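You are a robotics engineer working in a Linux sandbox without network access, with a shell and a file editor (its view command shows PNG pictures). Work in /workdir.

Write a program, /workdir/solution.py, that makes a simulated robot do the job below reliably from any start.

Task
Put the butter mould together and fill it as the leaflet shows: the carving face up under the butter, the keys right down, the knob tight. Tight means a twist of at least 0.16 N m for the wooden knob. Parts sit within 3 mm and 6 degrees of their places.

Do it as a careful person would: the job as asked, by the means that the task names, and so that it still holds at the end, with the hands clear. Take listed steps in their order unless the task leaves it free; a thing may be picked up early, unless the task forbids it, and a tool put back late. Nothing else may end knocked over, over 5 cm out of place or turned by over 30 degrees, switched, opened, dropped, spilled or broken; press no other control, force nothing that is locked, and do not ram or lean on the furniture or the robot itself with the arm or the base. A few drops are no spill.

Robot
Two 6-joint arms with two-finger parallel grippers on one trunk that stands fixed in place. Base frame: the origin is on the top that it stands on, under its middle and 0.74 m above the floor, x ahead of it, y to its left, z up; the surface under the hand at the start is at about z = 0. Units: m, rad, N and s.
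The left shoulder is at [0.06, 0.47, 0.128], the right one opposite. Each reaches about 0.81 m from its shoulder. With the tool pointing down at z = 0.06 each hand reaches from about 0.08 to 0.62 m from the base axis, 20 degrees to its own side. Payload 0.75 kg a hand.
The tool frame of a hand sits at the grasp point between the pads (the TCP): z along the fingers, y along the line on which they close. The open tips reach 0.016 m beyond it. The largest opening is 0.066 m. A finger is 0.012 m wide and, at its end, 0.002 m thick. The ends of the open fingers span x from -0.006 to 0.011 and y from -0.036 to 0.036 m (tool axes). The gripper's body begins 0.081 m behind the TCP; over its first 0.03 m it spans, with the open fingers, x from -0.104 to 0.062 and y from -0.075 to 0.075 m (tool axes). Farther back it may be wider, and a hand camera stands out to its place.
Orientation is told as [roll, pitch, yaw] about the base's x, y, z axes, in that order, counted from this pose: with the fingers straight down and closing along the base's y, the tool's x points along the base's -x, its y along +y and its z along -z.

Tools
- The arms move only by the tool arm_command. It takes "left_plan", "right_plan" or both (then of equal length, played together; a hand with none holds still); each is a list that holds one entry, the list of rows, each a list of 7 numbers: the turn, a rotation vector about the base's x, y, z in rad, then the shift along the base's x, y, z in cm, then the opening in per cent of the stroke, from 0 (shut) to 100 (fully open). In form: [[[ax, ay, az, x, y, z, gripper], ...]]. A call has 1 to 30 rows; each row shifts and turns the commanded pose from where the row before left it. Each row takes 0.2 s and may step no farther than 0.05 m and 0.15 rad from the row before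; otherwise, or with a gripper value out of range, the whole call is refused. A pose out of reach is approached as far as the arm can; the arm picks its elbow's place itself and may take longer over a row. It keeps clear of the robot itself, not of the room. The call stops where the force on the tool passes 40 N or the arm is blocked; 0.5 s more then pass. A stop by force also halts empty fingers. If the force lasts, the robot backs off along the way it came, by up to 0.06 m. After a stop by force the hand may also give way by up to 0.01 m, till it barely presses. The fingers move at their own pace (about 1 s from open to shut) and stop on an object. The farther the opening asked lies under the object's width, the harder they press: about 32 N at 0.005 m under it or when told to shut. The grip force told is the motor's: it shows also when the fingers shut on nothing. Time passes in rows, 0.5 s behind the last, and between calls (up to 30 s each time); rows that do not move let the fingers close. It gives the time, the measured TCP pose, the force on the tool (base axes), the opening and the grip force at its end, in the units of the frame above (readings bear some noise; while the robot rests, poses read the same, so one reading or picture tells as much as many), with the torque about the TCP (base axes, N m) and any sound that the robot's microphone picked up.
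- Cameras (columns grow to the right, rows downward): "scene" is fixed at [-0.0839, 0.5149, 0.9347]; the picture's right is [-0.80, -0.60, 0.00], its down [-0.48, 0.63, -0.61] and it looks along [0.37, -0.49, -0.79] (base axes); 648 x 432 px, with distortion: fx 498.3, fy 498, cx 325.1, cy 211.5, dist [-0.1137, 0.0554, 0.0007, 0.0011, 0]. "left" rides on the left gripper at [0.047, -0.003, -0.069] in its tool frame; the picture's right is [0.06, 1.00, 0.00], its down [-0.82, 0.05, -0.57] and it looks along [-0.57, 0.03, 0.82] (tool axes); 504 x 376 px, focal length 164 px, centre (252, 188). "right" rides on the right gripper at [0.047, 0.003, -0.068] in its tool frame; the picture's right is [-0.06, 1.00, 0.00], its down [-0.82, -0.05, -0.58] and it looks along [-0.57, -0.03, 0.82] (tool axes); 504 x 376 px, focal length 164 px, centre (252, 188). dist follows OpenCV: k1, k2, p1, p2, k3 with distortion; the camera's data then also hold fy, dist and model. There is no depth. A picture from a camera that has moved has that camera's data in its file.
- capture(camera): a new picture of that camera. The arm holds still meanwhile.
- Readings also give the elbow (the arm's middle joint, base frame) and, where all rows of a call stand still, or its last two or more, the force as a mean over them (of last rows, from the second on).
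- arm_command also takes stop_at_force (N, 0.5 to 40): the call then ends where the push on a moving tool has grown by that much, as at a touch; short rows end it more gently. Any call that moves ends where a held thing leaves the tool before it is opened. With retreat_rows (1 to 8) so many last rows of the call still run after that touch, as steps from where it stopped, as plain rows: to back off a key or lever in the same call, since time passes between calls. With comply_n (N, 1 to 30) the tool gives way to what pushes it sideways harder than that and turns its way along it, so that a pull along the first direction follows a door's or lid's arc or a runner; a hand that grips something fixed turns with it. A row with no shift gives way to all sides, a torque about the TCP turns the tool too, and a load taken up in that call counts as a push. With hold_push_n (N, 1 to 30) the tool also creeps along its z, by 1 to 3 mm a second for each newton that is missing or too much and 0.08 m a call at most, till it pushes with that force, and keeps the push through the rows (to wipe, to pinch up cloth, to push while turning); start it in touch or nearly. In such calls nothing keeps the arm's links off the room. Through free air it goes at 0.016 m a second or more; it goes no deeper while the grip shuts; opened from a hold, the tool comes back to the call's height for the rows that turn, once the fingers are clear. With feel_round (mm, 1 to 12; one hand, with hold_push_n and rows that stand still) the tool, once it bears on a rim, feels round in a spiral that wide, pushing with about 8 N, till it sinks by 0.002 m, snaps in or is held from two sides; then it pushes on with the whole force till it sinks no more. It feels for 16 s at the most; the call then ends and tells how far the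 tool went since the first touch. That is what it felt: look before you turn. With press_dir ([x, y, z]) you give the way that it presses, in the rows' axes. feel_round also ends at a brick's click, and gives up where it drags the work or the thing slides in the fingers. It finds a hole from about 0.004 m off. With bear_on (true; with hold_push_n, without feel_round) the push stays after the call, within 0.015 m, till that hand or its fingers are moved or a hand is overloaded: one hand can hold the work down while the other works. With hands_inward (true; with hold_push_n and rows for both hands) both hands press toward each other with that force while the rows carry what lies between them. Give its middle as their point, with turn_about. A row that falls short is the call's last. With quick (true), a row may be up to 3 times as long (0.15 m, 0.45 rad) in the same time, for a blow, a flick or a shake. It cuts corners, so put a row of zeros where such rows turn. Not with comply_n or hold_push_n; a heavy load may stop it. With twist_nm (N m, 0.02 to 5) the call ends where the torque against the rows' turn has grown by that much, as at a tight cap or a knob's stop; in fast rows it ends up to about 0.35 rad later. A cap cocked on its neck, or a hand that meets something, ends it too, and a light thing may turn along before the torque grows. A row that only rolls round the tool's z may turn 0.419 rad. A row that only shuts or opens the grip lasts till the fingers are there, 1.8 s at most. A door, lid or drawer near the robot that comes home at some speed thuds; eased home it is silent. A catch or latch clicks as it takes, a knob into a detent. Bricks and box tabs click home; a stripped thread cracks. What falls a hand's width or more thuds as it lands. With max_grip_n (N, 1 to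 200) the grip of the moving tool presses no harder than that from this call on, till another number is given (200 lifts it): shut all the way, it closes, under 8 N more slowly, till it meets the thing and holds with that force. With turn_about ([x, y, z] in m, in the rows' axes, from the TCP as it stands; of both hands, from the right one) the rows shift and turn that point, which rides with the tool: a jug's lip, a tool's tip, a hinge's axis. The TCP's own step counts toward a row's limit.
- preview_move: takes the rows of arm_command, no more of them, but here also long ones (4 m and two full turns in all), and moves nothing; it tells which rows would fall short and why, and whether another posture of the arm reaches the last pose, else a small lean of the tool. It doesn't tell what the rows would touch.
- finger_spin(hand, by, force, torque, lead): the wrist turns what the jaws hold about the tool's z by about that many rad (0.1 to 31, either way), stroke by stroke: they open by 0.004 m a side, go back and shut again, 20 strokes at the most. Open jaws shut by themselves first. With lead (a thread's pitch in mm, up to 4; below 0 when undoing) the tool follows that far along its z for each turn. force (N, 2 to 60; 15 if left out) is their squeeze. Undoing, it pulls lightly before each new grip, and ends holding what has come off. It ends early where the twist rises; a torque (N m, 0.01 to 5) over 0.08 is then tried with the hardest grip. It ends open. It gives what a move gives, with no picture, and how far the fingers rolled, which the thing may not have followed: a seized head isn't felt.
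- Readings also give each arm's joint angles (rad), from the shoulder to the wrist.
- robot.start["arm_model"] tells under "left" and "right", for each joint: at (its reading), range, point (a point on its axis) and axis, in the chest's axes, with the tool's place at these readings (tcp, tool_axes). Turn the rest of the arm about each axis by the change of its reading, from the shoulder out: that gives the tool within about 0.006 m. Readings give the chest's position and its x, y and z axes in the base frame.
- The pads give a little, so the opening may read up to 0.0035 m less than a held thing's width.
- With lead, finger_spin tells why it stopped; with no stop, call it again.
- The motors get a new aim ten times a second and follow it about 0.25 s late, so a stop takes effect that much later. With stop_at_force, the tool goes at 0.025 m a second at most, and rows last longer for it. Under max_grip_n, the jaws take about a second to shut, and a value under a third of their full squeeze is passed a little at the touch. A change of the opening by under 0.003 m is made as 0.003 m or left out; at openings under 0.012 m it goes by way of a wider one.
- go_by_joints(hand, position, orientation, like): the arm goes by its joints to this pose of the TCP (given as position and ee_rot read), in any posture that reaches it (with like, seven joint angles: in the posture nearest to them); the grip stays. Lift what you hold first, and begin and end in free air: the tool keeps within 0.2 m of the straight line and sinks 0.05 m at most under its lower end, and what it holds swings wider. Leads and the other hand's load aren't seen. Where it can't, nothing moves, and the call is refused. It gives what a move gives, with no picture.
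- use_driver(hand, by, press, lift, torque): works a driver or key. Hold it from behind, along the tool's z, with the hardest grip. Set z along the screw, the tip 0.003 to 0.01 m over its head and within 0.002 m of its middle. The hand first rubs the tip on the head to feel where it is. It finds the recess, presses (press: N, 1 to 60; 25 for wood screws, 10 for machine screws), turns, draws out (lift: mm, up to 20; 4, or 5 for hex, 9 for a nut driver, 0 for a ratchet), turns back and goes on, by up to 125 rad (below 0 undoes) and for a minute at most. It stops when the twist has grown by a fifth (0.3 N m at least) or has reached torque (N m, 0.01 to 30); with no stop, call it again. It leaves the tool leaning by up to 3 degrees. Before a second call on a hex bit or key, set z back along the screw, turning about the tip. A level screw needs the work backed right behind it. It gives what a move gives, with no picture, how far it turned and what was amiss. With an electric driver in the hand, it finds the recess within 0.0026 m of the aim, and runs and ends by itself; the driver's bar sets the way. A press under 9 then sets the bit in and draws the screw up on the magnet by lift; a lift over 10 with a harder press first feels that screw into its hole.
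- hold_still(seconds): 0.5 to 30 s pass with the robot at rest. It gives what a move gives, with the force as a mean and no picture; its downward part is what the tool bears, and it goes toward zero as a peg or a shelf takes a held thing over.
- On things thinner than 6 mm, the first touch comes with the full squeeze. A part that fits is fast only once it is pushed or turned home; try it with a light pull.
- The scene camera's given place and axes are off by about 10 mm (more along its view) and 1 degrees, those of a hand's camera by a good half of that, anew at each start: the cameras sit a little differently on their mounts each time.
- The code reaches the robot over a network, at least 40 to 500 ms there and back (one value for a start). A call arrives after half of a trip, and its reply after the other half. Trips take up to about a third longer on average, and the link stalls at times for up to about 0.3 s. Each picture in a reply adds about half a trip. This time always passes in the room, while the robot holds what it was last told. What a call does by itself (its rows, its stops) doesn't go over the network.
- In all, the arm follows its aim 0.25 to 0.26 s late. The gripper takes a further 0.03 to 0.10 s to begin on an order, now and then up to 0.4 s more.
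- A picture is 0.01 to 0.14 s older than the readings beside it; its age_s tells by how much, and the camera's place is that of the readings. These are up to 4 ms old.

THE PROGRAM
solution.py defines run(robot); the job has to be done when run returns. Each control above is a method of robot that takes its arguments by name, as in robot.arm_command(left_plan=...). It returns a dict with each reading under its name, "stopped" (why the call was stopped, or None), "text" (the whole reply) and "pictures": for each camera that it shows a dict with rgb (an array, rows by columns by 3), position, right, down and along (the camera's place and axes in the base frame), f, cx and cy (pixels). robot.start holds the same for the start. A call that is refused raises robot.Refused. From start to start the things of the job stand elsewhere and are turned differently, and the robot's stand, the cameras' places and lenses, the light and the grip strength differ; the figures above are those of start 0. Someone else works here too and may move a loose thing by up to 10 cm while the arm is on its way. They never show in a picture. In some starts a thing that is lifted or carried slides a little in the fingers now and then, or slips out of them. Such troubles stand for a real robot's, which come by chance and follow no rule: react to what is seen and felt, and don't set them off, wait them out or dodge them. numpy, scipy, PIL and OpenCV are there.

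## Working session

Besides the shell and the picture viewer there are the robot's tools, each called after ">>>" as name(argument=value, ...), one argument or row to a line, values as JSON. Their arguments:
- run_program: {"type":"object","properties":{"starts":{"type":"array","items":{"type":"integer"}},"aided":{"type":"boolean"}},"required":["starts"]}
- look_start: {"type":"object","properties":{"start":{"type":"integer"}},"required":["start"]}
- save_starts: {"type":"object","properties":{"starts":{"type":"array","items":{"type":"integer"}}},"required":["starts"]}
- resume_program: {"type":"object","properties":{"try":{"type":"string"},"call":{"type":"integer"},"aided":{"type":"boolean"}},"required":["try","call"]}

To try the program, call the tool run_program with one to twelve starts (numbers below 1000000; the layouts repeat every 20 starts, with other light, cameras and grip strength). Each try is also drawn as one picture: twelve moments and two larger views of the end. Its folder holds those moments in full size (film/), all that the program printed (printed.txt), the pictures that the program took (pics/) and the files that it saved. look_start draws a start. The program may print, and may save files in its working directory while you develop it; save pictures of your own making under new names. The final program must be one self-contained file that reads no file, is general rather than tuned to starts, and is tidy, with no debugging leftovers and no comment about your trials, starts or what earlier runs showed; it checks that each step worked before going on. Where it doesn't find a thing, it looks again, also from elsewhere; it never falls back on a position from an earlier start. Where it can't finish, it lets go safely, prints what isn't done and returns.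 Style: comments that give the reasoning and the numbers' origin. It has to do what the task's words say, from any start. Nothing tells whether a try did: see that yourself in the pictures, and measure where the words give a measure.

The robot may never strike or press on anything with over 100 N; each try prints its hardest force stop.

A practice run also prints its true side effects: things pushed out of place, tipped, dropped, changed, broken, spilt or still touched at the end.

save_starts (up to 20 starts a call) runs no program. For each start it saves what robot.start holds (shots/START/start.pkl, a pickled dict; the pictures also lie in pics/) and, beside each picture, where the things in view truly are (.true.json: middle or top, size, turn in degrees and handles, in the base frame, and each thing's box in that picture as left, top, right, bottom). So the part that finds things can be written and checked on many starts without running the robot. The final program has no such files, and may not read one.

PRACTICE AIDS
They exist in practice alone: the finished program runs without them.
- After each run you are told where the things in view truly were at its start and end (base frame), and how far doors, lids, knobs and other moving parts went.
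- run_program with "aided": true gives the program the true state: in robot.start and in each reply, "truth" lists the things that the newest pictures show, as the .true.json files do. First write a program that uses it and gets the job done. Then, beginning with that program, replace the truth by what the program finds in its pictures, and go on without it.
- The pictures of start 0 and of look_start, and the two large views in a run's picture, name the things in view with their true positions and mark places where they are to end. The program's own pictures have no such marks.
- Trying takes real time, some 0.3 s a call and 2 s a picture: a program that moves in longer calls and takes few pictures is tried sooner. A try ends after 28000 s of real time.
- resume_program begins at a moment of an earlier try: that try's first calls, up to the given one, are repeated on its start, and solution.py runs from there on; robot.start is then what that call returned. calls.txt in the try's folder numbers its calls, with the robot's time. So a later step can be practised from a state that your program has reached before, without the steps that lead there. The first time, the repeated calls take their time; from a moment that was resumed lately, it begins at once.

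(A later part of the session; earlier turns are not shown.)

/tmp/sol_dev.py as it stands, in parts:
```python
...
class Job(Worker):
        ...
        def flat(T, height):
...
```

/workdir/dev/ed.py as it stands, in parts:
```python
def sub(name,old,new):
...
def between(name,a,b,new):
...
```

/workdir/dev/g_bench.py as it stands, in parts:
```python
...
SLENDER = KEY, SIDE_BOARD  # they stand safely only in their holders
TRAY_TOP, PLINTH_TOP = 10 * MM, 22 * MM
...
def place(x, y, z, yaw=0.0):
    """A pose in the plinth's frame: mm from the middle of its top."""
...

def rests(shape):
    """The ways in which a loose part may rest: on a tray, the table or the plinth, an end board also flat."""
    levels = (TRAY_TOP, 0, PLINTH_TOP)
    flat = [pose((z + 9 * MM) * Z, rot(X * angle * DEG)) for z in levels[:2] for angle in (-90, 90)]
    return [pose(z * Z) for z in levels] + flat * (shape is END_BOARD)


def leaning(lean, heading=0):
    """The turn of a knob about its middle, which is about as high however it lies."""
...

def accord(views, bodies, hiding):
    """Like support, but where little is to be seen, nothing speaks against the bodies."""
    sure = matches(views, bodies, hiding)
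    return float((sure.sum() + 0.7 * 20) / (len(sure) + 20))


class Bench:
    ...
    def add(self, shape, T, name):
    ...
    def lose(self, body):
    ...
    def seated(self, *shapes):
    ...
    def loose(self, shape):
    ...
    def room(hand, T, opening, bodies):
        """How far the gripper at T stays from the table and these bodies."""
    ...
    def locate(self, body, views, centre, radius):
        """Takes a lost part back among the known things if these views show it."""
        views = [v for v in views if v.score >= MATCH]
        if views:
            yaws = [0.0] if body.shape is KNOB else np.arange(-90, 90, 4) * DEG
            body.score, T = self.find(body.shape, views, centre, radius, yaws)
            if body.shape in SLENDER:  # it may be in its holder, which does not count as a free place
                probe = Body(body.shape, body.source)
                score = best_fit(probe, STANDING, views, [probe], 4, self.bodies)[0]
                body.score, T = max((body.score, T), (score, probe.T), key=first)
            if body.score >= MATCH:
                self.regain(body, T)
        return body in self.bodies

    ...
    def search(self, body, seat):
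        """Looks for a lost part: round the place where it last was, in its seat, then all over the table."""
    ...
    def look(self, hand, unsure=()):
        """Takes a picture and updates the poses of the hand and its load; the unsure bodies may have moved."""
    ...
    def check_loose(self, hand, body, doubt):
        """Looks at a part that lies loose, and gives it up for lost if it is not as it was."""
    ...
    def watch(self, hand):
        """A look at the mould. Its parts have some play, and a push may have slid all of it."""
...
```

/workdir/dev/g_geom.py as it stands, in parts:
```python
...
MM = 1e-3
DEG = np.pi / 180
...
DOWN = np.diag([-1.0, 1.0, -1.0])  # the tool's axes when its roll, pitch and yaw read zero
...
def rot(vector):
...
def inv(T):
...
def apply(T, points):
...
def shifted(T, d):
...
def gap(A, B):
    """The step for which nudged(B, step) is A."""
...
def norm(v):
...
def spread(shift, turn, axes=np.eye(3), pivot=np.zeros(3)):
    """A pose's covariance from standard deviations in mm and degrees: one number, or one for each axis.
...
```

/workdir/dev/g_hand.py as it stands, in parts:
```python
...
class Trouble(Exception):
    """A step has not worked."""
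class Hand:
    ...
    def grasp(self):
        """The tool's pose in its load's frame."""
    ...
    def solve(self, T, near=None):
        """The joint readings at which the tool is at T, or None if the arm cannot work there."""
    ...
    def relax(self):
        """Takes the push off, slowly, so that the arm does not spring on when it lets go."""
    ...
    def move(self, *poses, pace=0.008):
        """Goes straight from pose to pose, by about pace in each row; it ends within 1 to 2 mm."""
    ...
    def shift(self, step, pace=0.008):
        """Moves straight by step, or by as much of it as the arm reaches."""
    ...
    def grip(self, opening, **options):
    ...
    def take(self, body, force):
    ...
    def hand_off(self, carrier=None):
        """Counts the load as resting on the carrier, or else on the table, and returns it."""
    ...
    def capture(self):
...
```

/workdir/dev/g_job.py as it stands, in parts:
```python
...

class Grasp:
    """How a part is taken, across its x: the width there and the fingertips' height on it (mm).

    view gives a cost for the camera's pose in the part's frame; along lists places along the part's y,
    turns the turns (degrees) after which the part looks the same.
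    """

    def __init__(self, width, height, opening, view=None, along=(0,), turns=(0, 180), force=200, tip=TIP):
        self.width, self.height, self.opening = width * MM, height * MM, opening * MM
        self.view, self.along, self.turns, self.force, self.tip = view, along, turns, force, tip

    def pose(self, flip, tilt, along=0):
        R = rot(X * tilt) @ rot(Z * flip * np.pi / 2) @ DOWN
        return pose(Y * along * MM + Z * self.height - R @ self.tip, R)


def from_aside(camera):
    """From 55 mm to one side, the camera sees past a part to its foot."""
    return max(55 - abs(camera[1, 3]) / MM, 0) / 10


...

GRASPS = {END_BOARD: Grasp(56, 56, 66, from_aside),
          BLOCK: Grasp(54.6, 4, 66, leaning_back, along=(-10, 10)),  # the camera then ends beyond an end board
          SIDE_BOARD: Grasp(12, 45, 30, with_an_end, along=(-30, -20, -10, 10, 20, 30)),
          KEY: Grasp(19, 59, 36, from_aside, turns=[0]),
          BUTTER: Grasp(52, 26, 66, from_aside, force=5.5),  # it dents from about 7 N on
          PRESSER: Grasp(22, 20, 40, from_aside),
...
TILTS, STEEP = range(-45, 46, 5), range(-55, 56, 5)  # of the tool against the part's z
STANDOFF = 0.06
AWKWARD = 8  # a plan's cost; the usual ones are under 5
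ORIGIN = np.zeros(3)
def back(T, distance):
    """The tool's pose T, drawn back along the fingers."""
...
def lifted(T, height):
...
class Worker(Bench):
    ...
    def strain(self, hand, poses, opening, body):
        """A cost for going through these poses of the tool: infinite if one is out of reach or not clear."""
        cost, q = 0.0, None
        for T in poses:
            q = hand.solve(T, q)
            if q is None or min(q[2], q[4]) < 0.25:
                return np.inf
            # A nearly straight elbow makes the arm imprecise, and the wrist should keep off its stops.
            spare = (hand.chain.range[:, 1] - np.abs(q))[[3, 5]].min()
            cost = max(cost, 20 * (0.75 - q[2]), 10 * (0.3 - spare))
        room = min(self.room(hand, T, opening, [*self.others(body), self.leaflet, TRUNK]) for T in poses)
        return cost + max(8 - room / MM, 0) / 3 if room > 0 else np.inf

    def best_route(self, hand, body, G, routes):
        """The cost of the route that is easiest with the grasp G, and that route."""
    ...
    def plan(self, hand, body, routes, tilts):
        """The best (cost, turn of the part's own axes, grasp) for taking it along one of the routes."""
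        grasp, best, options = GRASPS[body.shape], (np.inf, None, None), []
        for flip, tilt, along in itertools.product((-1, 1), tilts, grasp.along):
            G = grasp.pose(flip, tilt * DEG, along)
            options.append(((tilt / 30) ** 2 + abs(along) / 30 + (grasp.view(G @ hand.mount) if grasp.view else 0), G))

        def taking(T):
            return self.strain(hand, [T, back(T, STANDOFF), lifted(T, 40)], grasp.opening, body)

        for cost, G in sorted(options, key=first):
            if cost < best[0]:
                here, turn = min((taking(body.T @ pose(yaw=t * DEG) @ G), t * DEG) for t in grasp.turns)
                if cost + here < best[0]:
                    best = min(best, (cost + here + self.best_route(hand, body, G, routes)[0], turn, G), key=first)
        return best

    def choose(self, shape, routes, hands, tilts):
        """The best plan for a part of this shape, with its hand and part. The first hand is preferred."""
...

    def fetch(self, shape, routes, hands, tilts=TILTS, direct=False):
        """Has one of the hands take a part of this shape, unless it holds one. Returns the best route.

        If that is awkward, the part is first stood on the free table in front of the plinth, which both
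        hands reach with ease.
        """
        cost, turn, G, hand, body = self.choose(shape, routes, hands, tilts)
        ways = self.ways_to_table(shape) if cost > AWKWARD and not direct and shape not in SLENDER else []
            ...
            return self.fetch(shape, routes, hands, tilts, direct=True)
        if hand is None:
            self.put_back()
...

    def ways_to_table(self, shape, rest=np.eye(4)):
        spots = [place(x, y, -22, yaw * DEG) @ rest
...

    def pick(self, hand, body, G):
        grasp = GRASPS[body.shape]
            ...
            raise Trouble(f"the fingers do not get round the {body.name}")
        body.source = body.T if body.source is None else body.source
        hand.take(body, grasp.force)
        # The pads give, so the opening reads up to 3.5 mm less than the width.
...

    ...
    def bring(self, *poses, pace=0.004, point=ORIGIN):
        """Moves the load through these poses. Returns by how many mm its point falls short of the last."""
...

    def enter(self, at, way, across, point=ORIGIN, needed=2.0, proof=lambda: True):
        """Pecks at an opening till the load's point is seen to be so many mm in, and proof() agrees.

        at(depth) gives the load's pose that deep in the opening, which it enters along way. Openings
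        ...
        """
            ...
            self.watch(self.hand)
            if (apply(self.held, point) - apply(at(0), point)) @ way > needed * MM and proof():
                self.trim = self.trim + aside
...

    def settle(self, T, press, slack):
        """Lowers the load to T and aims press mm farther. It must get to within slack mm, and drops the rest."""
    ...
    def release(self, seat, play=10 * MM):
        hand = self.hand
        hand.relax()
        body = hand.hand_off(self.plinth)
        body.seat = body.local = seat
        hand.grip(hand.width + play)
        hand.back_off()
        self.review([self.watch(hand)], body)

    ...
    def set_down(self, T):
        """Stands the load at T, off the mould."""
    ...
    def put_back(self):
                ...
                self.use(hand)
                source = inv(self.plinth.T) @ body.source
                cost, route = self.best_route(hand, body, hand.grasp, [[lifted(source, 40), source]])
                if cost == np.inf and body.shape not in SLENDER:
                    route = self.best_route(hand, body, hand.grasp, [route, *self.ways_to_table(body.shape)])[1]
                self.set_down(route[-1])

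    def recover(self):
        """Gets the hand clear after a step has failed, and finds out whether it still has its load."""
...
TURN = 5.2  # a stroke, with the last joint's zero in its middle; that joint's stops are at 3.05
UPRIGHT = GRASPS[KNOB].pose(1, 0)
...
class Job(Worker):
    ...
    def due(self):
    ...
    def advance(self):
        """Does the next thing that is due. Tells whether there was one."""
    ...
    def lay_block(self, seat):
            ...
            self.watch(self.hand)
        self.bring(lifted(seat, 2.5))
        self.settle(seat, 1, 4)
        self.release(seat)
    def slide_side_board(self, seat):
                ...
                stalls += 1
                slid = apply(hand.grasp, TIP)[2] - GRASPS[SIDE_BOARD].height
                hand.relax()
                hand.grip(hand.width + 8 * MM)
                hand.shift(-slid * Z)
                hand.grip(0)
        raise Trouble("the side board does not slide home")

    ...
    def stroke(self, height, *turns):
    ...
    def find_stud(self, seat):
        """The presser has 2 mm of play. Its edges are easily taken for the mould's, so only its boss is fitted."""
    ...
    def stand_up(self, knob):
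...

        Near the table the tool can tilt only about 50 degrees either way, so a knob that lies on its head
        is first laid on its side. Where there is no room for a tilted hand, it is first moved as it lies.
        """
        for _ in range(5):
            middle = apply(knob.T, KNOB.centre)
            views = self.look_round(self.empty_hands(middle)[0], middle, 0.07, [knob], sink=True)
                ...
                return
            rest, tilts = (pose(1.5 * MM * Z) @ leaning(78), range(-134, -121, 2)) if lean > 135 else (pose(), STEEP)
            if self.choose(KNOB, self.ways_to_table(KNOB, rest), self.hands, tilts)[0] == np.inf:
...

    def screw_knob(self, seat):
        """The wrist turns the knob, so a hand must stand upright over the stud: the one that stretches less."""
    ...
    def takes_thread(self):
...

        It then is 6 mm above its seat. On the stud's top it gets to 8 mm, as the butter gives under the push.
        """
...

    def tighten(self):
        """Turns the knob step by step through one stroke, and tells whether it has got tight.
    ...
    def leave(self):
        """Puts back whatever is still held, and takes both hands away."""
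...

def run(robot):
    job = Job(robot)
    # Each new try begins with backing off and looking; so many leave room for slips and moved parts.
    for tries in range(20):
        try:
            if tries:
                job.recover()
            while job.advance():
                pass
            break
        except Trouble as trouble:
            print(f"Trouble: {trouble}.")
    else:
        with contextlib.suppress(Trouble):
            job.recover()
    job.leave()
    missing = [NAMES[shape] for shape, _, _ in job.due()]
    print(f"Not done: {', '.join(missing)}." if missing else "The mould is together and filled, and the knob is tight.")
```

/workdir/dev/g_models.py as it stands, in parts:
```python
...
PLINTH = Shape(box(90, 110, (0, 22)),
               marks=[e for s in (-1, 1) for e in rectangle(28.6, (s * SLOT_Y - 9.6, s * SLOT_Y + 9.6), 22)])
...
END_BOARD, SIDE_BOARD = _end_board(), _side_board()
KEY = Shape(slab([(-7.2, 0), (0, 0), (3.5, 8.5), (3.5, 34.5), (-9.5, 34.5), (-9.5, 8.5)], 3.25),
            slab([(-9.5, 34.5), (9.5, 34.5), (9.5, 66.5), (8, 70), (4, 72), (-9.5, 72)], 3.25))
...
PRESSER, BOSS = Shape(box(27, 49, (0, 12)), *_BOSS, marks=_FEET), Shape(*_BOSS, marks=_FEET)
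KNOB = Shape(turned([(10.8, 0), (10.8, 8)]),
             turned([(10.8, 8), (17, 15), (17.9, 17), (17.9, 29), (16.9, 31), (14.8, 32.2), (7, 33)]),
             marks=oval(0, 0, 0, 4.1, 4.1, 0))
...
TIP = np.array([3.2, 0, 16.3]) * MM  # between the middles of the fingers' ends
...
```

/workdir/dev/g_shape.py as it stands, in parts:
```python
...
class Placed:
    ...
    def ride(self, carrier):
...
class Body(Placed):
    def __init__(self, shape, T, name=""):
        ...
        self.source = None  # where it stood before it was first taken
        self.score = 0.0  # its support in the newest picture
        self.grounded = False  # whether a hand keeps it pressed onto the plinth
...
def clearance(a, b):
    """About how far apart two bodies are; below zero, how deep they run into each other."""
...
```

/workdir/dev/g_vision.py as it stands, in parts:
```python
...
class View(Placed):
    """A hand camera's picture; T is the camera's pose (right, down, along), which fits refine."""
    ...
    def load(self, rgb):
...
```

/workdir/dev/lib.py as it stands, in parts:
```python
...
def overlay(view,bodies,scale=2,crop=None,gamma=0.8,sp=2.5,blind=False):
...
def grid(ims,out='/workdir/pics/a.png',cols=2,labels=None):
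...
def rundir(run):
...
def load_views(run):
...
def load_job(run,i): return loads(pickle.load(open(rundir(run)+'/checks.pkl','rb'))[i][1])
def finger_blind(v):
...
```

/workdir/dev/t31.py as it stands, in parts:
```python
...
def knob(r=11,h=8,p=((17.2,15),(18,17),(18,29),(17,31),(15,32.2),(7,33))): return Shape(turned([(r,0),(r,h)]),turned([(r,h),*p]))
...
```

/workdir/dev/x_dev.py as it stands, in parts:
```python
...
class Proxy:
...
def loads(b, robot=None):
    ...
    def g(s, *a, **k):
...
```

```bash
cd /workdir; cat > dev/rp.py <<'E'
exec(open('/workdir/dev/lib.py').read())
import json,sys
j=load_job('054_start124',13);h=j.left;knob=j.seated(KNOB)[0];knob.seat=None
def pic(n):
    d=json.load(open(f'/workdir/runs/053_start124/pics/{n}_left.json'));d['rgb']=np.array(Image.open(f'/workdir/runs/053_start124/pics/{n}_left.png').convert('RGB'));return d
def rel(T): A=inv(j.plinth.T)@T;return A[:3,3]/MM-[0,0,22]
def feed(n):
    h._call=lambda *a,**k:{'pictures':{'left':pic(n)}}
    h.q=h.solve(View(pic(n)).told@inv(h.lens))
knob.ride(None);ims=[]
h.width=0.052;feed(630);v=j.look(h,[knob]);j.lose(knob);print(j.locate(knob,[v],np.array([0.2,0.015,0]),0.06),rel(knob.T))
for n in (630,632):
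    feed(n);j.check_loose(h,knob,spread([2,2,0.7],[0.5,0.5,2]));print(n,knob.score,rel(knob.T), (inv(h.T)@knob.T)[:3,3]/MM)
knob.ride(h);knob.local=inv(GRASPS[KNOB].pose(1,0));h.load=knob;h.width=0.0347;knob.fresh=True;knob.score=0.75
for n in (636,640,642,645,652,661,670,677,683,690,696):
    feed(n);v=j.look(h) if n==636 else j.watch(h)
    print(n,f'{v.score:.2f} {knob.score:.2f}',rel(knob.T),apply(h.grasp,TIP)/MM,'tool',rel(h.T),'pr',gap(j.seated(PRESSER)[0].local,place(0,0,50))[:3]/MM)
    if n==640: j.views=[v];print('stud',j.find_stud(place(0,0,82))[:3,3]/MM)
    ims.append(overlay(v,j.bodies,2,(152,30,352,195)))
grid(ims[:8],cols=4)
E
export OMP_NUM_THREADS=1 OPENBLAS_NUM_THREADS=1; python3 dev/rp.py
```

```text
True [-136.46    0.6   -19.97]
630 0.6761971851050917 [-136.59    0.42  -20.27] [-4.64 -2.36 97.54]
632 0.7037898775915975 [-136.61    1.59  -20.97] [-0.23 -1.87 60.46]
636 0.68 0.76 [-139.13   -0.66   11.92] [-0.55 -2.8  20.75] tool [-139.52   -1.33   48.97] pr [-0.77  1.26 -0.49]
640 0.80 0.64 [ -1.78  -1.58 117.34] [-0.56 -2.83 20.72] tool [ -2.28  -1.32 154.36] pr [-0.82  0.77 -0.12]
stud [ -1.15   0.61 104.  ]
642 0.82 0.67 [ -4.45  -0.48 123.08] [-0.56 -2.84 20.71] tool [ -4.87   0.21 160.08] pr [-0.81  0.87 -0.23]
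645 0.81 0.61 [ -2.64  -1.49 101.63] [-0.56 -2.84 20.71] tool [ -3.02  -0.87 138.64] pr [-0.7   0.82 -0.07]
652 0.82 0.65 [-3.02 -0.52 92.27] [-0.56 -2.83 20.71] tool [ -3.56   0.4  129.27] pr [-0.82  0.12 -0.98]
661 0.80 0.71 [-1.54  0.86 90.96] [-0.56 -2.83 20.71] tool [ -2.05   1.63 127.96] pr [-1.09  0.41 -0.19]
670 0.80 0.64 [-2.77  1.22 91.48] [-0.56 -2.83 20.71] tool [ -3.34   2.1  128.48] pr [-1.79  0.22  0.54]
677 0.72 0.64 [-1.98  0.42 95.58] [-0.56 -2.83 20.71] tool [ -2.32   1.1  132.59] pr [-0.45 -0.57  0.41]
683 0.76 0.62 [ -1.65   0.61 101.44] [-0.56 -2.85 19.89] tool [ -2.57   2.03 137.6 ] pr [-0.11 -1.1  -0.04]
690 0.78 0.62 [-0.28  0.44 95.86] [-0.56 -2.85 19.89] tool [ -0.86   1.34 132.05] pr [ 0.05 -0.87  0.76]
696 0.77 0.62 [-1.1  -0.05 94.85] [-0.56 -2.85 19.89] tool [ -1.58   0.65 131.04] pr [-0.53 -0.82  0.78]
```

```bash
cd /workdir; cat >> dev/rp.py <<'E'
V=load_views('054_start124');out=[]
for i in (159,160,163,164):
    v=V[i];finger_blind(v);out.append(overlay(v,[v.bodies[v.e['load']]],4,(202,110,302,210),sp=6))
knob.local=inv(GRASPS[KNOB].pose(1,0))
for n in (636,640,652,661):
    feed(n);v=h.capture();knob.local=v0=inv(V[160].e['hold'])
    knob.local=V[160].e['hold'];out.append(overlay(v,[knob],4,(202,110,302,210),sp=6))
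grid(out,cols=4)
E
export OMP_NUM_THREADS=1 OPENBLAS_NUM_THREADS=1; python3 dev/rp.py >/dev/null
```

```text
(no output)
```

View /workdir/pics/a.png

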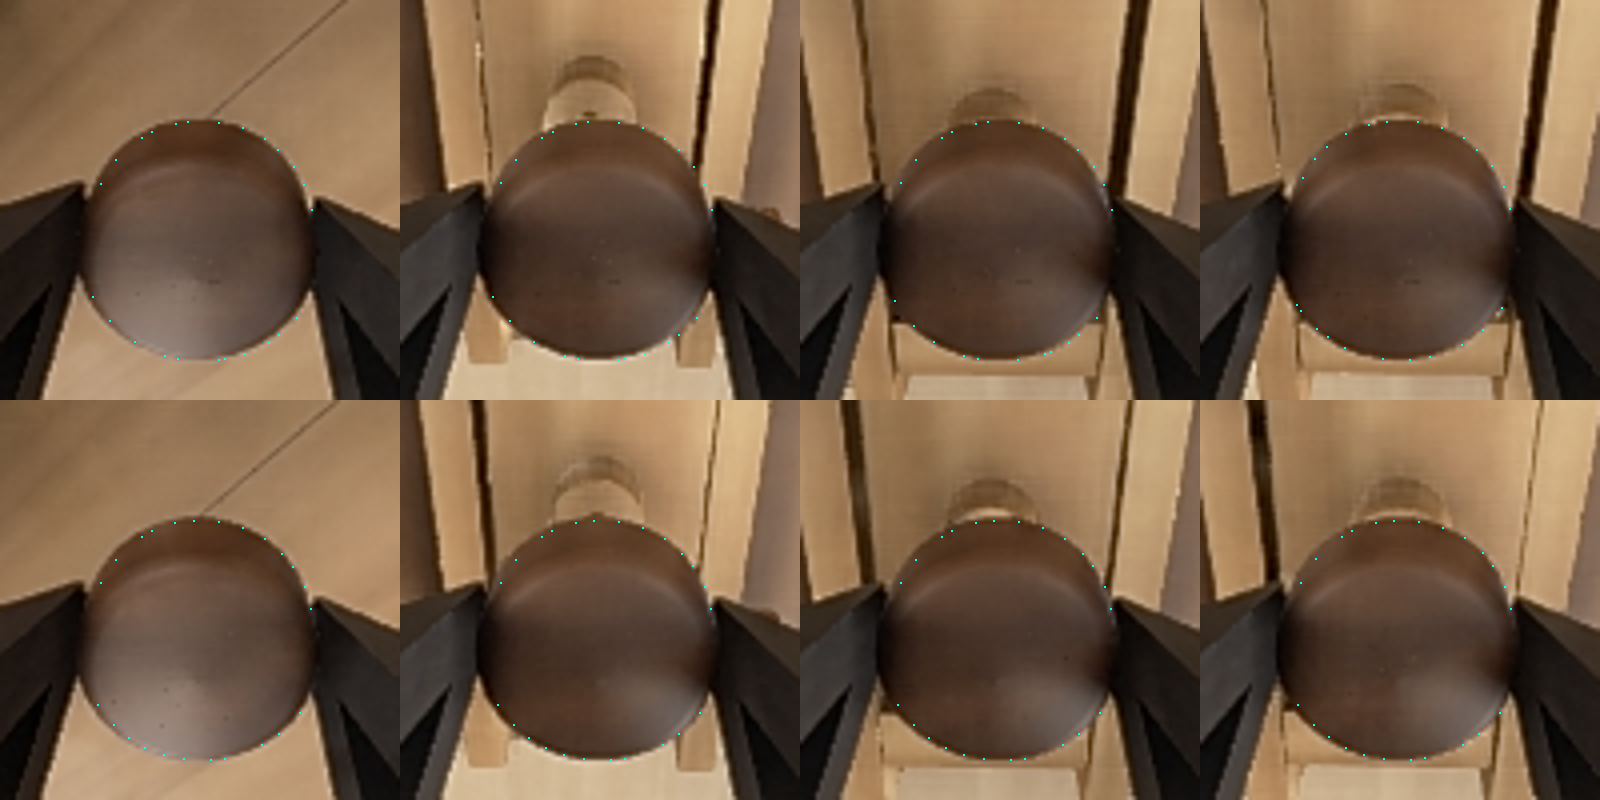

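```bash
cd /workdir; cat > dev/th.py <<'E'
import glob,re,sys
for d in sorted(glob.glob('/workdir/runs/04[1-9]_*')+glob.glob('/workdir/runs/05*')):
    try: L=open(d+'/log.txt').read().split('\n')
    except: continue
    out=[]
    for i,l in enumerate(L):
        m=re.search(r'thread (True|False) \[(.*?)\] (.*)',l)
        if m:
            t=dict(eval(m.group(3)));o=[float(x) for x in m.group(2).split()]
            mv=[x for x in L[max(i-22,0):i] if ' move ' in x or 'bring miss' in x][-2:]
            lag=[re.search(r'(?:off|miss) \[(.*?)\]',x).group(1).split()[2] for x in mv]
            k=t.get('wooden');p=t.get('presser')
            out.append(f"{m.group(1)[0]} z{o[2]:.1f} xy{(o[0]**2+o[1]**2)**.5:.1f} lag{','.join(f'{float(x):.0f}' for x in lag)}"+(f" k{k[2]*1000-120.5:.0f} p{p[2]*1000-93.7:.0f}" if k and p else ''))
    n=sum('bring miss' in l for l in L[max([i for i,l in enumerate(L) if '=====' in l and 'knob' in l] or [len(L)]):])
    if out: print(d.split('/')[-1][:3]+d.split('start')[-1].rjust(4),n,' | '.join(out))
E
python3 dev/th.py
```

```text
041  43 13 T z5.3 xy0.9 lag-2,1 k6 p0
041  44 13 T z5.6 xy1.7 lag-2,1 k6 p0
041  47 8 T z6.5 xy0.6 lag-1,0 k6 p0
041  48 13 T z5.8 xy1.8 lag-2,1 k6 p0
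041  51 13 T z5.8 xy0.6 lag-2,1 k6 p0
041  53 19 T z5.7 xy1.6 lag-1,1 k6 p0
041  61 8 T z6.0 xy0.1 lag-2,2 k6 p0
041  70 13 T z5.7 xy1.1 lag-2,1 k6 p0
041  72 13 T z6.5 xy2.3 lag-1,2 k8 p1
041  79 8 T z5.9 xy1.0 lag-1,0 k6 p0
044  55 13 T z6.5 xy1.0 lag-1,1 k8 p1
044  57 27 F z7.6 xy0.9 lag4,0 k10 p3 | T z6.0 xy0.7 lag-1,1 k6 p0
044  62 13 T z6.3 xy0.6 lag-3,2 k8 p0
044  81 13 T z4.7 xy0.8 lag-2,1 k6 p0
044  83 19 T z7.0 xy1.5 lag-3,2 k6 p0
044  84 13 T z6.1 xy0.8 lag-2,2 k6 p0
044  87 8 T z5.5 xy1.1 lag-0,-1 k6 p0
044  88 13 T z5.0 xy1.7 lag-2,1 k6 p0
044  91 20 T z5.3 xy2.3 lag-3,1 k6 p0
044  93 13 T z5.8 xy0.7 lag-2,1 k6 p0
045  93 20 T z6.2 xy1.5 lag-3,2 k6 p0
046  62 13 T z5.3 xy0.4 lag-3,1 k6 p0
049 106 8 T z2.6 xy1.0 lag1,-2 k14 p0
049 110 38 T z5.3 xy1.7 lag-2,1 k6 p0
049 111 13 T z5.3 xy0.9 lag-2,1 k6 p0
049 112 8 T z5.6 xy2.0 lag5,1 k18 p0 | T z3.3 xy1.9 lag1,-2 k14 p0 | T z1.6 xy1.9 lag1,-3 k14 p0 | T z4.0 xy1.7 lag-1,-1 k16 p0 | T z2.3 xy1.2 lag-0,-3 k14 p0
049 113 19 T z5.3 xy1.9 lag-2,1 k6 p0
049 114 8 T z6.2 xy1.1 lag-1,0 k6 p0
049 115 27 T z6.1 xy0.5 lag-1,1 k6 p0
051 112 18 T z5.4 xy2.1 lag-2,1 k6 p0
052 105 18 T z5.7 xy1.3 lag-2,0 k6 p0
052 106 13 T z6.1 xy0.7 lag-2,1 k6 p0
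052 116 20 T z5.9 xy1.9 lag-2,1 k6 p0
052 117 20 T z5.0 xy0.4 lag-2,1 k6 p0
052 118 13 T z6.2 xy0.6 lag-3,2 k6 p0
052 119 8 T z6.0 xy1.7 lag-1,0 k6 p0
052 120 15 T z7.1 xy0.6 lag-3,1 k6 p0
052 121 13 T z5.7 xy0.4 lag-2,1 k6 p0
052 122 13 T z6.6 xy0.2 lag-3,1 k6 p0
052 123 20 T z4.8 xy0.5 lag-2,1 k6 p0
054 124 20 F z8.6 xy3.0 lag-2,-3 k8 p-3 | T z5.5 xy1.5 lag-1,1 k6 p0
054 129 8 T z6.9 xy2.6 lag-3,0 k6 p0
054 134 8 T z7.1 xy0.8 lag-1,0 k6 p0
054 135 13 T z4.8 xy0.9 lag-2,1 k6 p0
054 136 13 T z5.8 xy1.3 lag-2,1 k6 p0
054 137 27 T z5.6 xy1.5 lag-1,1 k6 p0
054 138 13 T z5.5 xy0.4 lag-2,1 k6 p0
```

```bash
cd /workdir; export OMP_NUM_THREADS=1 OPENBLAS_NUM_THREADS=1; python3 dev/sb2.py
```

```text
049_start105   55 s+1 y-28 z43 t-34 x-1 room 15/19 |   58 s-1 y-30 z45 t-34 x-1 room 13/22
049_start106   55 s+1 y-30 z45 t-46 x-1 room 9/14 |   58 s-1 y-28 z44 t-41 x-1 room 12/16
049_start110   58 s+1 y+29 z44 t-6 x+1 room 8/49 |   58 s-1 y+30 z44 t+0 x+1 room 10/55
049_start111   66 s+1 y-29 z44 t-35 x-1 room 14/20 |   58 s-1 y-29 z45 t-34 x-1 room 14/21
049_start112  109 s+1 y-31 z44 t-46 x-1 room 7/13 |   58 s-1 y-29 z45 t-41 x-1 room 12/16
049_start113   58 s+1 y-31 z44 t-41 x-1 room 12/14 |   84 s-1 y+26 z46 t-27 x+1 room 4/38
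049_start114   59 s+1 y+10 z44 t-41 x+1 room 4/28 |   56 s-1 y+27 z44 t-11 x+1 room 7/43
049_start115   59 s+1 y+29 z45 t-6 x+1 room 8/49 |   74 s-1 y+28 z45 t-5 x+1 room 9/50
052_start105   58 s+1 y-29 z46 t-34 x-1 room 14/21 |   55 s-1 y-29 z44 t-34 x-1 room 14/21
052_start106   58 s+1 y-30 z45 t-46 x-1 room 9/15 |   55 s-1 y-29 z44 t-41 x-1 room 12/15
052_start116   65 s+1 y+29 z42 t-0 x+1 room 10/53 |   58 s-1 y+30 z43 t-1 x+1 room 9/54
052_start117   58 s+1 y-28 z45 t-31 x-1 room 15/25 |   55 s-1 y-29 z45 t-30 x-1 room 14/26
052_start118   88 s+1 y-29 z46 t-31 x-1 room 14/24 |   64 s-1 y-29 z43 t-32 x-1 room 14/22
052_start119  104 s+1 y+21 z44 t-38 x+1 room 0/36 |   73 s-1 y-35 z44 t-36 x-1 room 9/16
052_start120   94 s+1 y-28 z47 t-40 x-1 room 13/16 |   55 s-1 y-29 z44 t-35 x-1 room 14/19
052_start121   74 s+1 y+29 z44 t-6 x+1 room 8/49 |   58 s-1 y+30 z43 t-1 x+1 room 9/53
052_start122   77 s+1 y-28 z43 t-46 x-1 room 7/13 |   55 s-1 y-29 z44 t-41 x-1 room 11/15
052_start123   62 s+1 y-31 z45 t-37 x-1 room 12/17 |   62 s-1 y-31 z44 t-40 x-1 room 13/16
054_start124   58 s+1 y+29 z41 t-11 x+1 room 5/39 |   58 s-1 y+29 z44 t-10 x+1 room 7/44
054_start129  173 s+1 y-27 z50 t-43 x-1 room 12/17 |   65 s-1 y-32 z45 t-35 x-1 room 11/20
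054_start130  103 s+1 y+21 z45 t-47 x+1 room -4/36 |  125 s+1 y+22 z49 t-52 x+1 room -4/39 |   99 s+1 y+18 z44 t-53 x+1 room -5/34
054_start134  118 s+1 y+12 z42 t-42 x+1 room 2/30 |   67 s-1 y+26 z43 t-10 x+1 room 8/42
054_start135   72 s+1 y-28 z44 t-35 x-1 room 15/20 |   58 s-1 y-28 z45 t-35 x-1 room 15/21
054_start136   58 s+1 y+28 z43 t-6 x+1 room 8/48 |   55 s-1 y+28 z44 t-6 x+1 room 9/49
054_start137   74 s+1 y+29 z45 t-12 x+1 room 6/42 |   58 s-1 y+29 z45 t-11 x+1 room 6/43
054_start138   68 s+1 y+29 z45 t-26 x+1 room 2/39 |  100 s-1 y+25 z44 t-30 x+1 room 2/37 |   73 s-1 y+24 z44 t-31 x+1 room 2/36
```

```bash
cd /workdir; cat > dev/sb3.py <<'E'
exec(open('/workdir/dev/lib.py').read())
import re,sys
for run in sys.argv[1:]:
  log=open(rundir(run)+'/log.txt').read();steps=[int(i) for i in re.findall(r'===== (\d+) side board',log)]
  done=set()
  for i in steps:
    j=load_job(run,i);seat=j.due()[0][1];side=np.sign(seat[0,3])
    if side in done or j.left.load: continue
    done.add(side);routes=[[place(side*82,0,30),place(side*82,0,0),seat]];g=GRASPS[SIDE_BOARD];out=[]
    for hand in j.hands[:1]:
      for body in j.loose(SIDE_BOARD):
        for flip,tilt,along in itertools.product((-1,1),TILTS,g.along):
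            G=g.pose(flip,tilt*DEG,along);c0=(tilt/30)**2+abs(along)/30+g.view(G@hand.mount)
            if c0>9 or along<0: continue
            for m in (1,-1):
              G=g.pose(flip*m,tilt*m*DEG,along*m)
              T=j.plinth.T@seat@G;room=j.room(hand,T,0.02,j.seated(END_BOARD))/MM
              if room<0: continue
              r=j.best_route(hand,body,G,routes)[0]
              if r>9: continue
              h=min(j.strain(hand,[T,back(T,STANDOFF),lifted(T,40)],g.opening,body) for T in [body.T@pose(yaw=t*DEG)@G for t in g.turns])
              out.append((c0+r+h,flip*m,tilt*m,along*m,room,c0,r,h))
      break
    out.sort();o=[out[0]]+[x for x in out if x[4]>=4][:1]+[x for x in out if x[4]>=6][:1]
    print(run,side,' | '.join(f'{x[0]:.1f} f{x[1]} t{x[2]} a{x[3]} room{x[4]:.0f} ({x[5]:.1f},{x[6]:.1f},{x[7]:.1f})' for x in o),flush=True)
E
export OMP_NUM_THREADS=1 OPENBLAS_NUM_THREADS=1; (timeout 560 python3 dev/sb3.py 054_start130 054_start134 054_start138 054_start124 > /tmp/a.txt 2>&1 & timeout 560 python3 dev/sb3.py 052_start119 049_start114 049_start113 054_start129 > /tmp/b.txt 2>&1; wait); cat /tmp/a.txt /tmp/b.txt
```

```text
054_start130 1.0 4.8 f-1 t-40 a20 room1 (2.4,2.4,0.0) | 4.8 f1 t-45 a-30 room9 (3.6,0.0,1.3) | 4.8 f1 t-45 a-30 room9 (3.6,0.0,1.3)
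054_start134 1.0 2.8 f-1 t-40 a10 room6 (2.1,0.7,0.0) | 2.8 f-1 t-40 a10 room6 (2.1,0.7,0.0) | 4.7 f1 t-40 a-20 room10 (2.4,2.2,0.0)
054_start134 -1.0 1.6 f-1 t-10 a30 room6 (1.1,0.5,0.0) | 1.6 f-1 t-10 a30 room6 (1.1,0.5,0.0) | 1.6 f-1 t-10 a30 room6 (1.1,0.5,0.0)
054_start138 1.0 4.0 f-1 t-25 a30 room2 (1.9,2.1,0.0) | 4.0 f1 t-40 a-30 room14 (3.2,0.0,0.8) | 4.0 f1 t-40 a-30 room14 (3.2,0.0,0.8)
054_start138 -1.0 3.7 f-1 t-25 a30 room2 (1.7,2.0,0.0) | 4.1 f1 t-40 a-30 room13 (3.2,0.9,0.0) | 4.1 f1 t-40 a-30 room13 (3.2,0.9,0.0)
054_start124 1.0 1.8 f-1 t-10 a30 room6 (1.3,0.5,0.0) | 1.8 f-1 t-10 a30 room6 (1.3,0.5,0.0) | 1.8 f-1 t-10 a30 room6 (1.3,0.5,0.0)
054_start124 -1.0 2.0 f-1 t-10 a30 room6 (1.5,0.5,0.0) | 2.0 f-1 t-10 a30 room6 (1.5,0.5,0.0) | 2.0 f-1 t-10 a30 room6 (1.5,0.5,0.0)
052_start119 1.0 3.6 f-1 t-35 a20 room3 (2.0,1.5,0.0) | 4.0 f1 t-40 a-30 room13 (2.8,0.5,0.8) | 4.0 f1 t-40 a-30 room13 (2.8,0.5,0.8)
052_start119 -1.0 2.4 f1 t-35 a-30 room13 (2.4,0.0,0.0) | 2.4 f1 t-35 a-30 room13 (2.4,0.0,0.0) | 2.4 f1 t-35 a-30 room13 (2.4,0.0,0.0)
049_start114 1.0 2.7 f-1 t-40 a10 room6 (2.1,0.6,0.0) | 2.7 f-1 t-40 a10 room6 (2.1,0.6,0.0) | 2.7 f-1 t-40 a10 room6 (2.1,0.6,0.0)
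049_start114 -1.0 1.6 f-1 t-10 a30 room6 (1.1,0.5,0.0) | 1.6 f-1 t-10 a30 room6 (1.1,0.5,0.0) | 1.6 f-1 t-10 a30 room6 (1.1,0.5,0.0)
049_start113 1.0 4.0 f1 t-40 a-30 room13 (3.2,0.0,0.8) | 4.0 f1 t-40 a-30 room13 (3.2,0.0,0.8) | 4.0 f1 t-40 a-30 room13 (3.2,0.0,0.8)
049_start113 -1.0 3.9 f-1 t-25 a30 room2 (1.8,2.1,0.0) | 4.1 f1 t-40 a-30 room13 (3.1,0.9,0.0) | 4.1 f1 t-40 a-30 room13 (3.1,0.9,0.0)
054_start129 1.0 3.6 f1 t-40 a-30 room13 (2.8,0.0,0.8) | 3.6 f1 t-40 a-30 room13 (2.8,0.0,0.8) | 3.6 f1 t-40 a-30 room13 (2.8,0.0,0.8)
054_start129 -1.0 2.4 f1 t-35 a-30 room13 (2.4,0.0,0.0) | 2.4 f1 t-35 a-30 room13 (2.4,0.0,0.0) | 2.4 f1 t-35 a-30 room13 (2.4,0.0,0.0)
```

```bash
cd /workdir; cat > dev/th2.py <<'E'
exec(open('/workdir/dev/lib.py').read())
import re
for d in sorted(glob.glob('/workdir/runs/04[4-9]_*')+glob.glob('/workdir/runs/05*')):
    if not os.path.exists(d+'/views.pkl'): continue
    E=loads(open(d+'/views.pkl','rb').read());out=[]
    for e in E:
        if e['load'] is not None and e['bodies'][e['load']][0] is KNOB and e['truth']:
            pl=[T for s,T,n in e['bodies'] if s is PLINTH][0];p=(inv(pl)@e['bodies'][e['load']][1])[:3,3]/MM-[0,0,104]
            t={x['name']:x['centre'] for x in e['truth']}
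            if p[2]<14 and abs(p[0])<10 and 'wooden knob' in t and 'presser plate' in t:
                k,q=t['wooden knob'],t['presser plate'];out.append(f"{p[2]:.1f}/{k[2]*1000-120.5:.1f}/{(k[2]-q[2])*1000-27:.0f}")
    if len(out)>2: print(d.split('/')[-1][:3]+d.split('start')[-1].rjust(4),' '.join(out[:12]))
E
export OMP_NUM_THREADS=1 OPENBLAS_NUM_THREADS=1; python3 dev/th2.py
```

```text
044  57 9.5/9.5/12 7.7/7.5/7 8.6/9.5/6 7.4/7.5/7 6.0/6.5/6
044  83 10.9/10.5/12 8.0/7.5/7 7.0/6.5/6
044  91 9.8/8.5/11 8.0/7.5/7 5.3/6.5/6
045  93 9.4/8.5/11 8.0/7.5/7 6.2/6.5/6
049 110 11.1/10.5/11 9.9/9.5/11 10.1/9.5/11 10.5/10.5/12 7.4/7.5/8 5.3/6.5/6
049 112 1.0/12.5/12 5.6/17.5/17 4.6/15.5/15 3.3/14.5/14 4.7/15.5/15 1.6/13.5/13 5.9/17.5/17 4.0/15.5/15 6.0/16.5/16 2.3/13.5/13
049 113 11.3/11.5/12 7.4/7.5/7 5.3/6.5/6
049 115 8.9/8.5/11 9.3/9.5/12 7.5/7.5/7 6.1/6.5/6
052 116 8.8/9.5/12 7.4/7.5/7 5.9/6.5/6
052 117 8.9/8.5/11 7.4/7.5/7 5.0/6.5/6
052 120 8.9/9.5/12 8.8/9.5/12 7.1/6.5/6
052 123 9.9/9.5/11 7.3/7.5/8 4.8/6.5/6
054 124 8.6/8.5/11 7.2/7.5/7 5.5/6.5/6
054 137 9.0/9.5/12 8.8/9.5/12 7.2/7.5/8 5.6/6.5/6
```

```bash
cd /workdir; cat > /tmp/e1.py <<'E'
exec(open('/workdir/dev/ed.py').read())
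between('g_bench','def rests(shape):','def accord(','''def leaning(shape, lean, heading=0):
    """The pose in which a part rests on the level z = 0 if it is tipped about its x (degrees)."""
    T = pose(R=rot(Z * heading * DEG) @ rot(X * lean * DEG)) @ pose(-shape.centre * [0, 1, 1])
    return shifted(T, -apply(T, shape.corners)[:, 2].min() * Z)


def lean_of(body):
    return np.arctan2(*body.T[2, 1:3]) / DEG


def rests(shape):
    """The ways in which a loose part may rest: on a tray, the table or the plinth, a thin one also flat."""
    leans = (0, -90, 90) if shape in (END_BOARD, KEY) else [0]
    return [pose(z * Z) @ leaning(shape, lean) for lean in leans for z in (TRAY_TOP, 0, PLINTH_TOP)]


# A knob that has toppled rests on its head, or on its neck and shoulder, where it leans 67 degrees.
TOPPLED = [leaning(KNOB, 180), *(leaning(KNOB, 67, heading) for heading in range(0, 360, 20))]


''')
sub('g_bench','''yaws = [0.0] if body.shape is KNOB else np.arange(-90, 90, 4) * DEG''','''yaws = np.arange(0, {KNOB: 1, KEY: 360}.get(body.shape, 180), 4) * DEG  # till it looks the same''')
between('g_job','class Grasp:','def from_aside','''class Grasp:
    """How a part is taken, across its x: the width there and the fingertips' height on it (mm).

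    low is that height for a tool that comes from the foot's side of a lying part. view gives a cost for
    the camera's pose in the part's frame, care one for each mm by which the hand has under 8 mm of room.
    along lists places along the part's y, turns the turns (degrees) after which the part looks the same.
    """

    def __init__(self, width, height, opening, view=None, along=(0,), turns=(0, 180),
                 low=None, care=0.33, force=200, tip=TIP):
        self.width, self.height, self.low, self.opening = np.array([width, height, low or height, opening]) * MM
        self.view, self.along, self.turns, self.care, self.force, self.tip = view, along, turns, care, force, tip

    def pose(self, flip, tilt, along=0):
        R = rot(X * tilt * DEG) @ rot(Z * flip * np.pi / 2) @ DOWN
        return pose(Y * along * MM + Z * (self.height if abs(tilt) < 75 else self.low) - R @ self.tip, R)


''')
sub('g_job','END_BOARD: Grasp(56, 56, 66, from_aside),','END_BOARD: Grasp(56, 56, 66, from_aside, low=14),  # above or below the tenons')
sub('g_job','''          SIDE_BOARD: Grasp(12, 45, 30, with_an_end, along=(-30, -20, -10, 10, 20, 30)),''','''          # A side board pivots as it slides on, and stalls if a finger then meets an end board.
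          SIDE_BOARD: Grasp(12, 45, 30, with_an_end, along=(-30, -20, -10, 10, 20, 30), care=1.5),''')
sub('g_job','return cost + max(8 - room / MM, 0) / 3 if room > 0 else np.inf','return cost + max(8 - room / MM, 0) * GRASPS[body.shape].care if room > 0 else np.inf')
sub('g_job','''            G = grasp.pose(flip, tilt * DEG, along)
            options.append(((tilt / 30) ** 2 + abs(along) / 30 + (grasp.view(G @ hand.mount) if grasp.view else 0), G))
''','''            G = grasp.pose(flip, tilt, along)
            sight = grasp.view(G @ hand.mount) if grasp.view else 0
            options.append((((tilt - np.mean(tilts)) / 30) ** 2 + abs(along) / 30 + sight, G))
''')
between('g_job','    def fetch(self','        if hand is None:','''    def fetch(self, shape, routes, hands, tilts=TILTS, limits=(AWKWARD, 2 * AWKWARD)):
        """Has one of the hands take a part of this shape, unless it holds one. Returns the best route.

        While that costs more than the next of the limits, the part is first brought to a better place.
        """
        cost, turn, G, hand, body = self.choose(shape, routes, hands, tilts)
        if limits and cost > limits[0] and self.relocate(shape):
            return self.fetch(shape, routes, hands, tilts, limits[1:])
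''')
between('g_job','    def ways_to_table','    def pick(','''    def relocate(self, shape, lean=0, tilts=STEEP):
        """Sets a part down on the free table, at this lean. Tells whether it could.

        Where there is no room for a hand that is tilted for that, the part is moved as it lies.
        """
        now = lean_of(self.loose(shape)[0])
        for lean, tilts in ((lean, tilts), (now, np.arange(-40, 41, 20) - now)):
            ways = self.ways_to_table(shape, lean)
            if ways and self.choose(shape, ways, self.hands, tilts)[0] < np.inf:
                self.set_down(self.fetch(shape, ways, self.hands, tilts, limits=())[-1])
                return True
        return False

    def ways_to_table(self, shape, lean=0):
        """Routes to the table in front of the plinth, which both hands reach with ease."""
        if shape in SLENDER and abs(lean) < 45:
            return []
        spots = [place(x, y, -22) @ leaning(shape, lean, heading)
                 for x in (-135, -165) for y in (0, -40, 40) for heading in range(0, 360, 45)]
        standing = [b for b in self.bodies if b.carrier not in self.hands and [b] != self.loose(shape)]
        # A lying part is stood up from its top's side, where the hand has most room if that is the left.
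        return [[lifted(T, 40), T] for T in spots if T[1, 2] > norm(T[:2, 2]) - 0.35
                and all(clearance(Body(shape, self.plinth.T @ T), b) > 10 * MM for b in standing)]

''')
sub('g_job','''        body.source = body.T if body.source is None else body.source
''','''        body.source, body.planned = body.T if body.source is None else body.source, G
''')
sub('g_shape','''        self.score = 0.0  # its support''','''        self.planned = None  # the tool's pose in its frame at which it was last taken
        self.score = 0.0  # its support''')
between('g_job','''                source = inv(self.plinth.T) @ body.source''','    def recover(','''                source = inv(self.plinth.T) @ body.source
                choices = [[[lifted(source, 40), source]], self.ways_to_table(body.shape),
                           self.ways_to_table(body.shape, lean_of(body))]
                ways = [self.best_route(hand, body, hand.grasp, routes) for routes in choices if routes]
                self.set_down(min(ways, key=lambda way: way[0] == np.inf)[1][-1])

''')
sub('g_job','''    def enter(self, at, way, across, point=ORIGIN, needed=2.0, proof=lambda: True):
        """Pecks at an opening till the load's point is seen to be so many mm in, and proof() agrees.
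''','''    def enter(self, at, way, across, point=ORIGIN, needed=2.0, proof=None):
        """Pecks at an opening till the load's point is seen to be so many mm in, or else till proof() says so.
''')
sub('g_job','''            if (apply(self.held, point) - apply(at(0), point)) @ way > needed * MM and proof():''','''            if proof() if proof else (apply(self.held, point) - apply(at(0), point)) @ way > needed * MM:''')
sub('g_job','''        self.bring(lifted(seat, 2.5))
        self.settle(seat, 1, 4)''','''        self.bring(lifted(seat, 2.5))
        self.settle(seat, 1, 6)''')
sub('g_job','''                slid = apply(hand.grasp, TIP)[2] - GRASPS[SIDE_BOARD].height
                hand.relax()
                hand.grip(hand.width + 8 * MM)
                hand.shift(-slid * Z)
                hand.grip(0)
''','''                hand.relax()
                board = hand.hand_off()
                hand.grip(hand.width + 8 * MM)
                hand.move(board.T @ board.planned, pace=0.004)
                hand.take(board, 10)
''')
between('g_job','''        Near the table the tool can tilt only''','''        for _ in range(5):
            middle''','''        Near the table the tool can tilt only about 50 degrees either way, so a knob that lies on its head
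        is first laid on its side.
        """
''')
between('g_job','''            rest, tilts = (pose(1.5''','    def screw_knob','''            if not (self.relocate(KNOB, 78, range(-134, -121, 2)) if lean > 135 else self.relocate(KNOB)):
                break
        raise Trouble("the knob cannot be stood up")

''')
between('g_job','''        It then is 6 mm above its seat.''','    def tighten','''        It then is 6 mm above its seat. On the stud's top it gets to 8.5 mm, as the butter gives under the
        push. In doubt it is unscrewed with a light pull, or it might lift the presser out of the mould.
        """
        hand = self.hand
        height = 6.5 + (hand.grasp - UPRIGHT)[2, 3] / MM
        self.stroke(height, 0, TURN)
        self.watch(hand)
        off = (self.held - self.stud)[:3, 3] / MM
        if off[2] < 7.3 and norm(off[:2]) < 3:
            return True
        self.stroke(height + 2.5, TURN, -0.3)
        return False

''')
between('g_job','def run(robot):','    job.leave()','''def run(robot):
    job, troubles = Job(robot), []
    # Each new try begins with backing off and looking. The same trouble five times running is hopeless.
    while len(troubles) < 20 and not (len(troubles) >= 5 and len(set(troubles[-5:])) == 1):
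        try:
            if troubles:
                job.recover()
            while job.advance():
                pass
            break
        except Trouble as trouble:
            troubles.append(str(trouble))
            print(f"Trouble: {trouble}.")
    else:
        with contextlib.suppress(Trouble):
            job.recover()
''')
E
cat dev/ed.py; python3 /tmp/e1.py; grep -n "\.pose(" dev/*.py | grep -v "^dev/t[0-9]" | cut -c1-160; grep -n "def likely_poses" -A32 dev/g_vision.py
```

```text
def sub(name,old,new):
    p=f'/workdir/dev/{name}.py';s=open(p).read()
    assert s.count(old)==1,(name,s.count(old),old[:70]);open(p,'w').write(s.replace(old,new))
def between(name,a,b,new):
    p=f'/workdir/dev/{name}.py';s=open(p).read()
    assert s.count(a)==1,(name,s.count(a),a);i=s.index(a);j=s.index(b,i+len(a)) if b else len(s)
    open(p,'w').write(s[:i]+new+s[j:])
dev/bk2.py:21:    G=GRASPS[BLOCK].pose(1,tilt*DEG,along);o=''
dev/g_job.py:104:            G = grasp.pose(flip, tilt, along)
dev/g_job.py:353:UPRIGHT = GRASPS[KNOB].pose(1, 0)
dev/rp.py:14:knob.ride(h);knob.local=inv(GRASPS[KNOB].pose(1,0));h.load=knob;h.width=0.0347;knob.fresh=True;knob.score=0.75
dev/rp.py:24:knob.local=inv(GRASPS[KNOB].pose(1,0))
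dev/sb3.py:13:            G=g.pose(flip,tilt*DEG,along);c0=(tilt/30)**2+abs(along)/30+g.view(G@hand.mount)
dev/sb3.py:16:              G=g.pose(flip*m,tilt*m*DEG,along*m)
dev/x_dev.py:60:    if hand.load: o += f'\n      load {hand.load.score:.2f} at {rel(s, hand.load.T)} tips {apply(hand.grasp, TIP) / MM} {rotvec(hand.grasp[:3, :
184:def likely_poses(shape, views, centre, radius, rest, yaws, count, known=()):
185-    """The best poses of a shape within radius of centre, by how its level rims match edges.
186-
187-    They differ from the pose rest by a level shift and a yaw. The pictures are laid onto the level of
188-    each rim, where only things of that height line up in all. The places of known bodies are left out.
189-    """
190-    cell, turns = 2 * MM, 12
191-    points, steps = apply(rest, shape.points), shape.steps @ rest[:3, :3].T
192-    is_rim = (np.abs(shape.n1 @ rest[2, :3]) > 0.6) != (np.abs(shape.n2 @ rest[2, :3]) > 0.6)
193-    is_mark = (shape.n1 == shape.n2).all(1)
194-    rim = np.flatnonzero((is_rim | is_mark) & (np.abs(steps[:, 2]) < 1e-6))
195-    rim = rim[::max(1, len(rim) // 150)]
196-    margin = int(np.linalg.norm(points[:, :2], axis=1).max() / cell) + 2
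197-    inner = int(radius / cell)
198-    axis = np.arange(-inner - margin, inner + margin + 1) * cell
199-    evidence = {}
200-    for level in np.unique(points[rim, 2].round(4)):
201-        ground = np.dstack(np.broadcast_arrays(centre[0] + axis[:, None], centre[1] + axis, level))
202-        total, weight = np.full((turns, *ground.shape[:2]), 0.1, np.float32), 1.0
203-        for view in views:
204-            uv, depth = view.project(ground)
205-            shown = cv2.erode(view.shows(uv, depth).astype(np.uint8), np.ones((5, 5)))
206-            along_x, along_y = ((view.project(ground + d * MM)[0] - uv).astype(np.float32) for d in (X, Y))
207-            weight, contrast = weight + shown, view.contrast(uv)
208-            for k, angle in enumerate(np.arange(turns) * np.pi / turns):
209-                way = float(np.cos(angle)) * along_x + float(np.sin(angle)) * along_y
210-                c = contrast(way[..., 1], -way[..., 0])
211-                total[k] += cv2.dilate(c ** 2 / (c ** 2 + 6.0 ** 2), np.ones((3, 3))) * shown
212-        # Clutter has edges of all directions, so those that stand out from the others count most.
213-        evidence[level] = ((total - 0.5 * total.mean(0)) / weight).astype(np.float32)
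214-    scores = np.zeros((len(yaws), 2 * inner + 1, 2 * inner + 1), np.float32)
215-    for score, yaw in zip(scores, yaws):
216-        for point, step in zip(apply(pose(yaw=yaw), points[rim]), steps[rim]):
```

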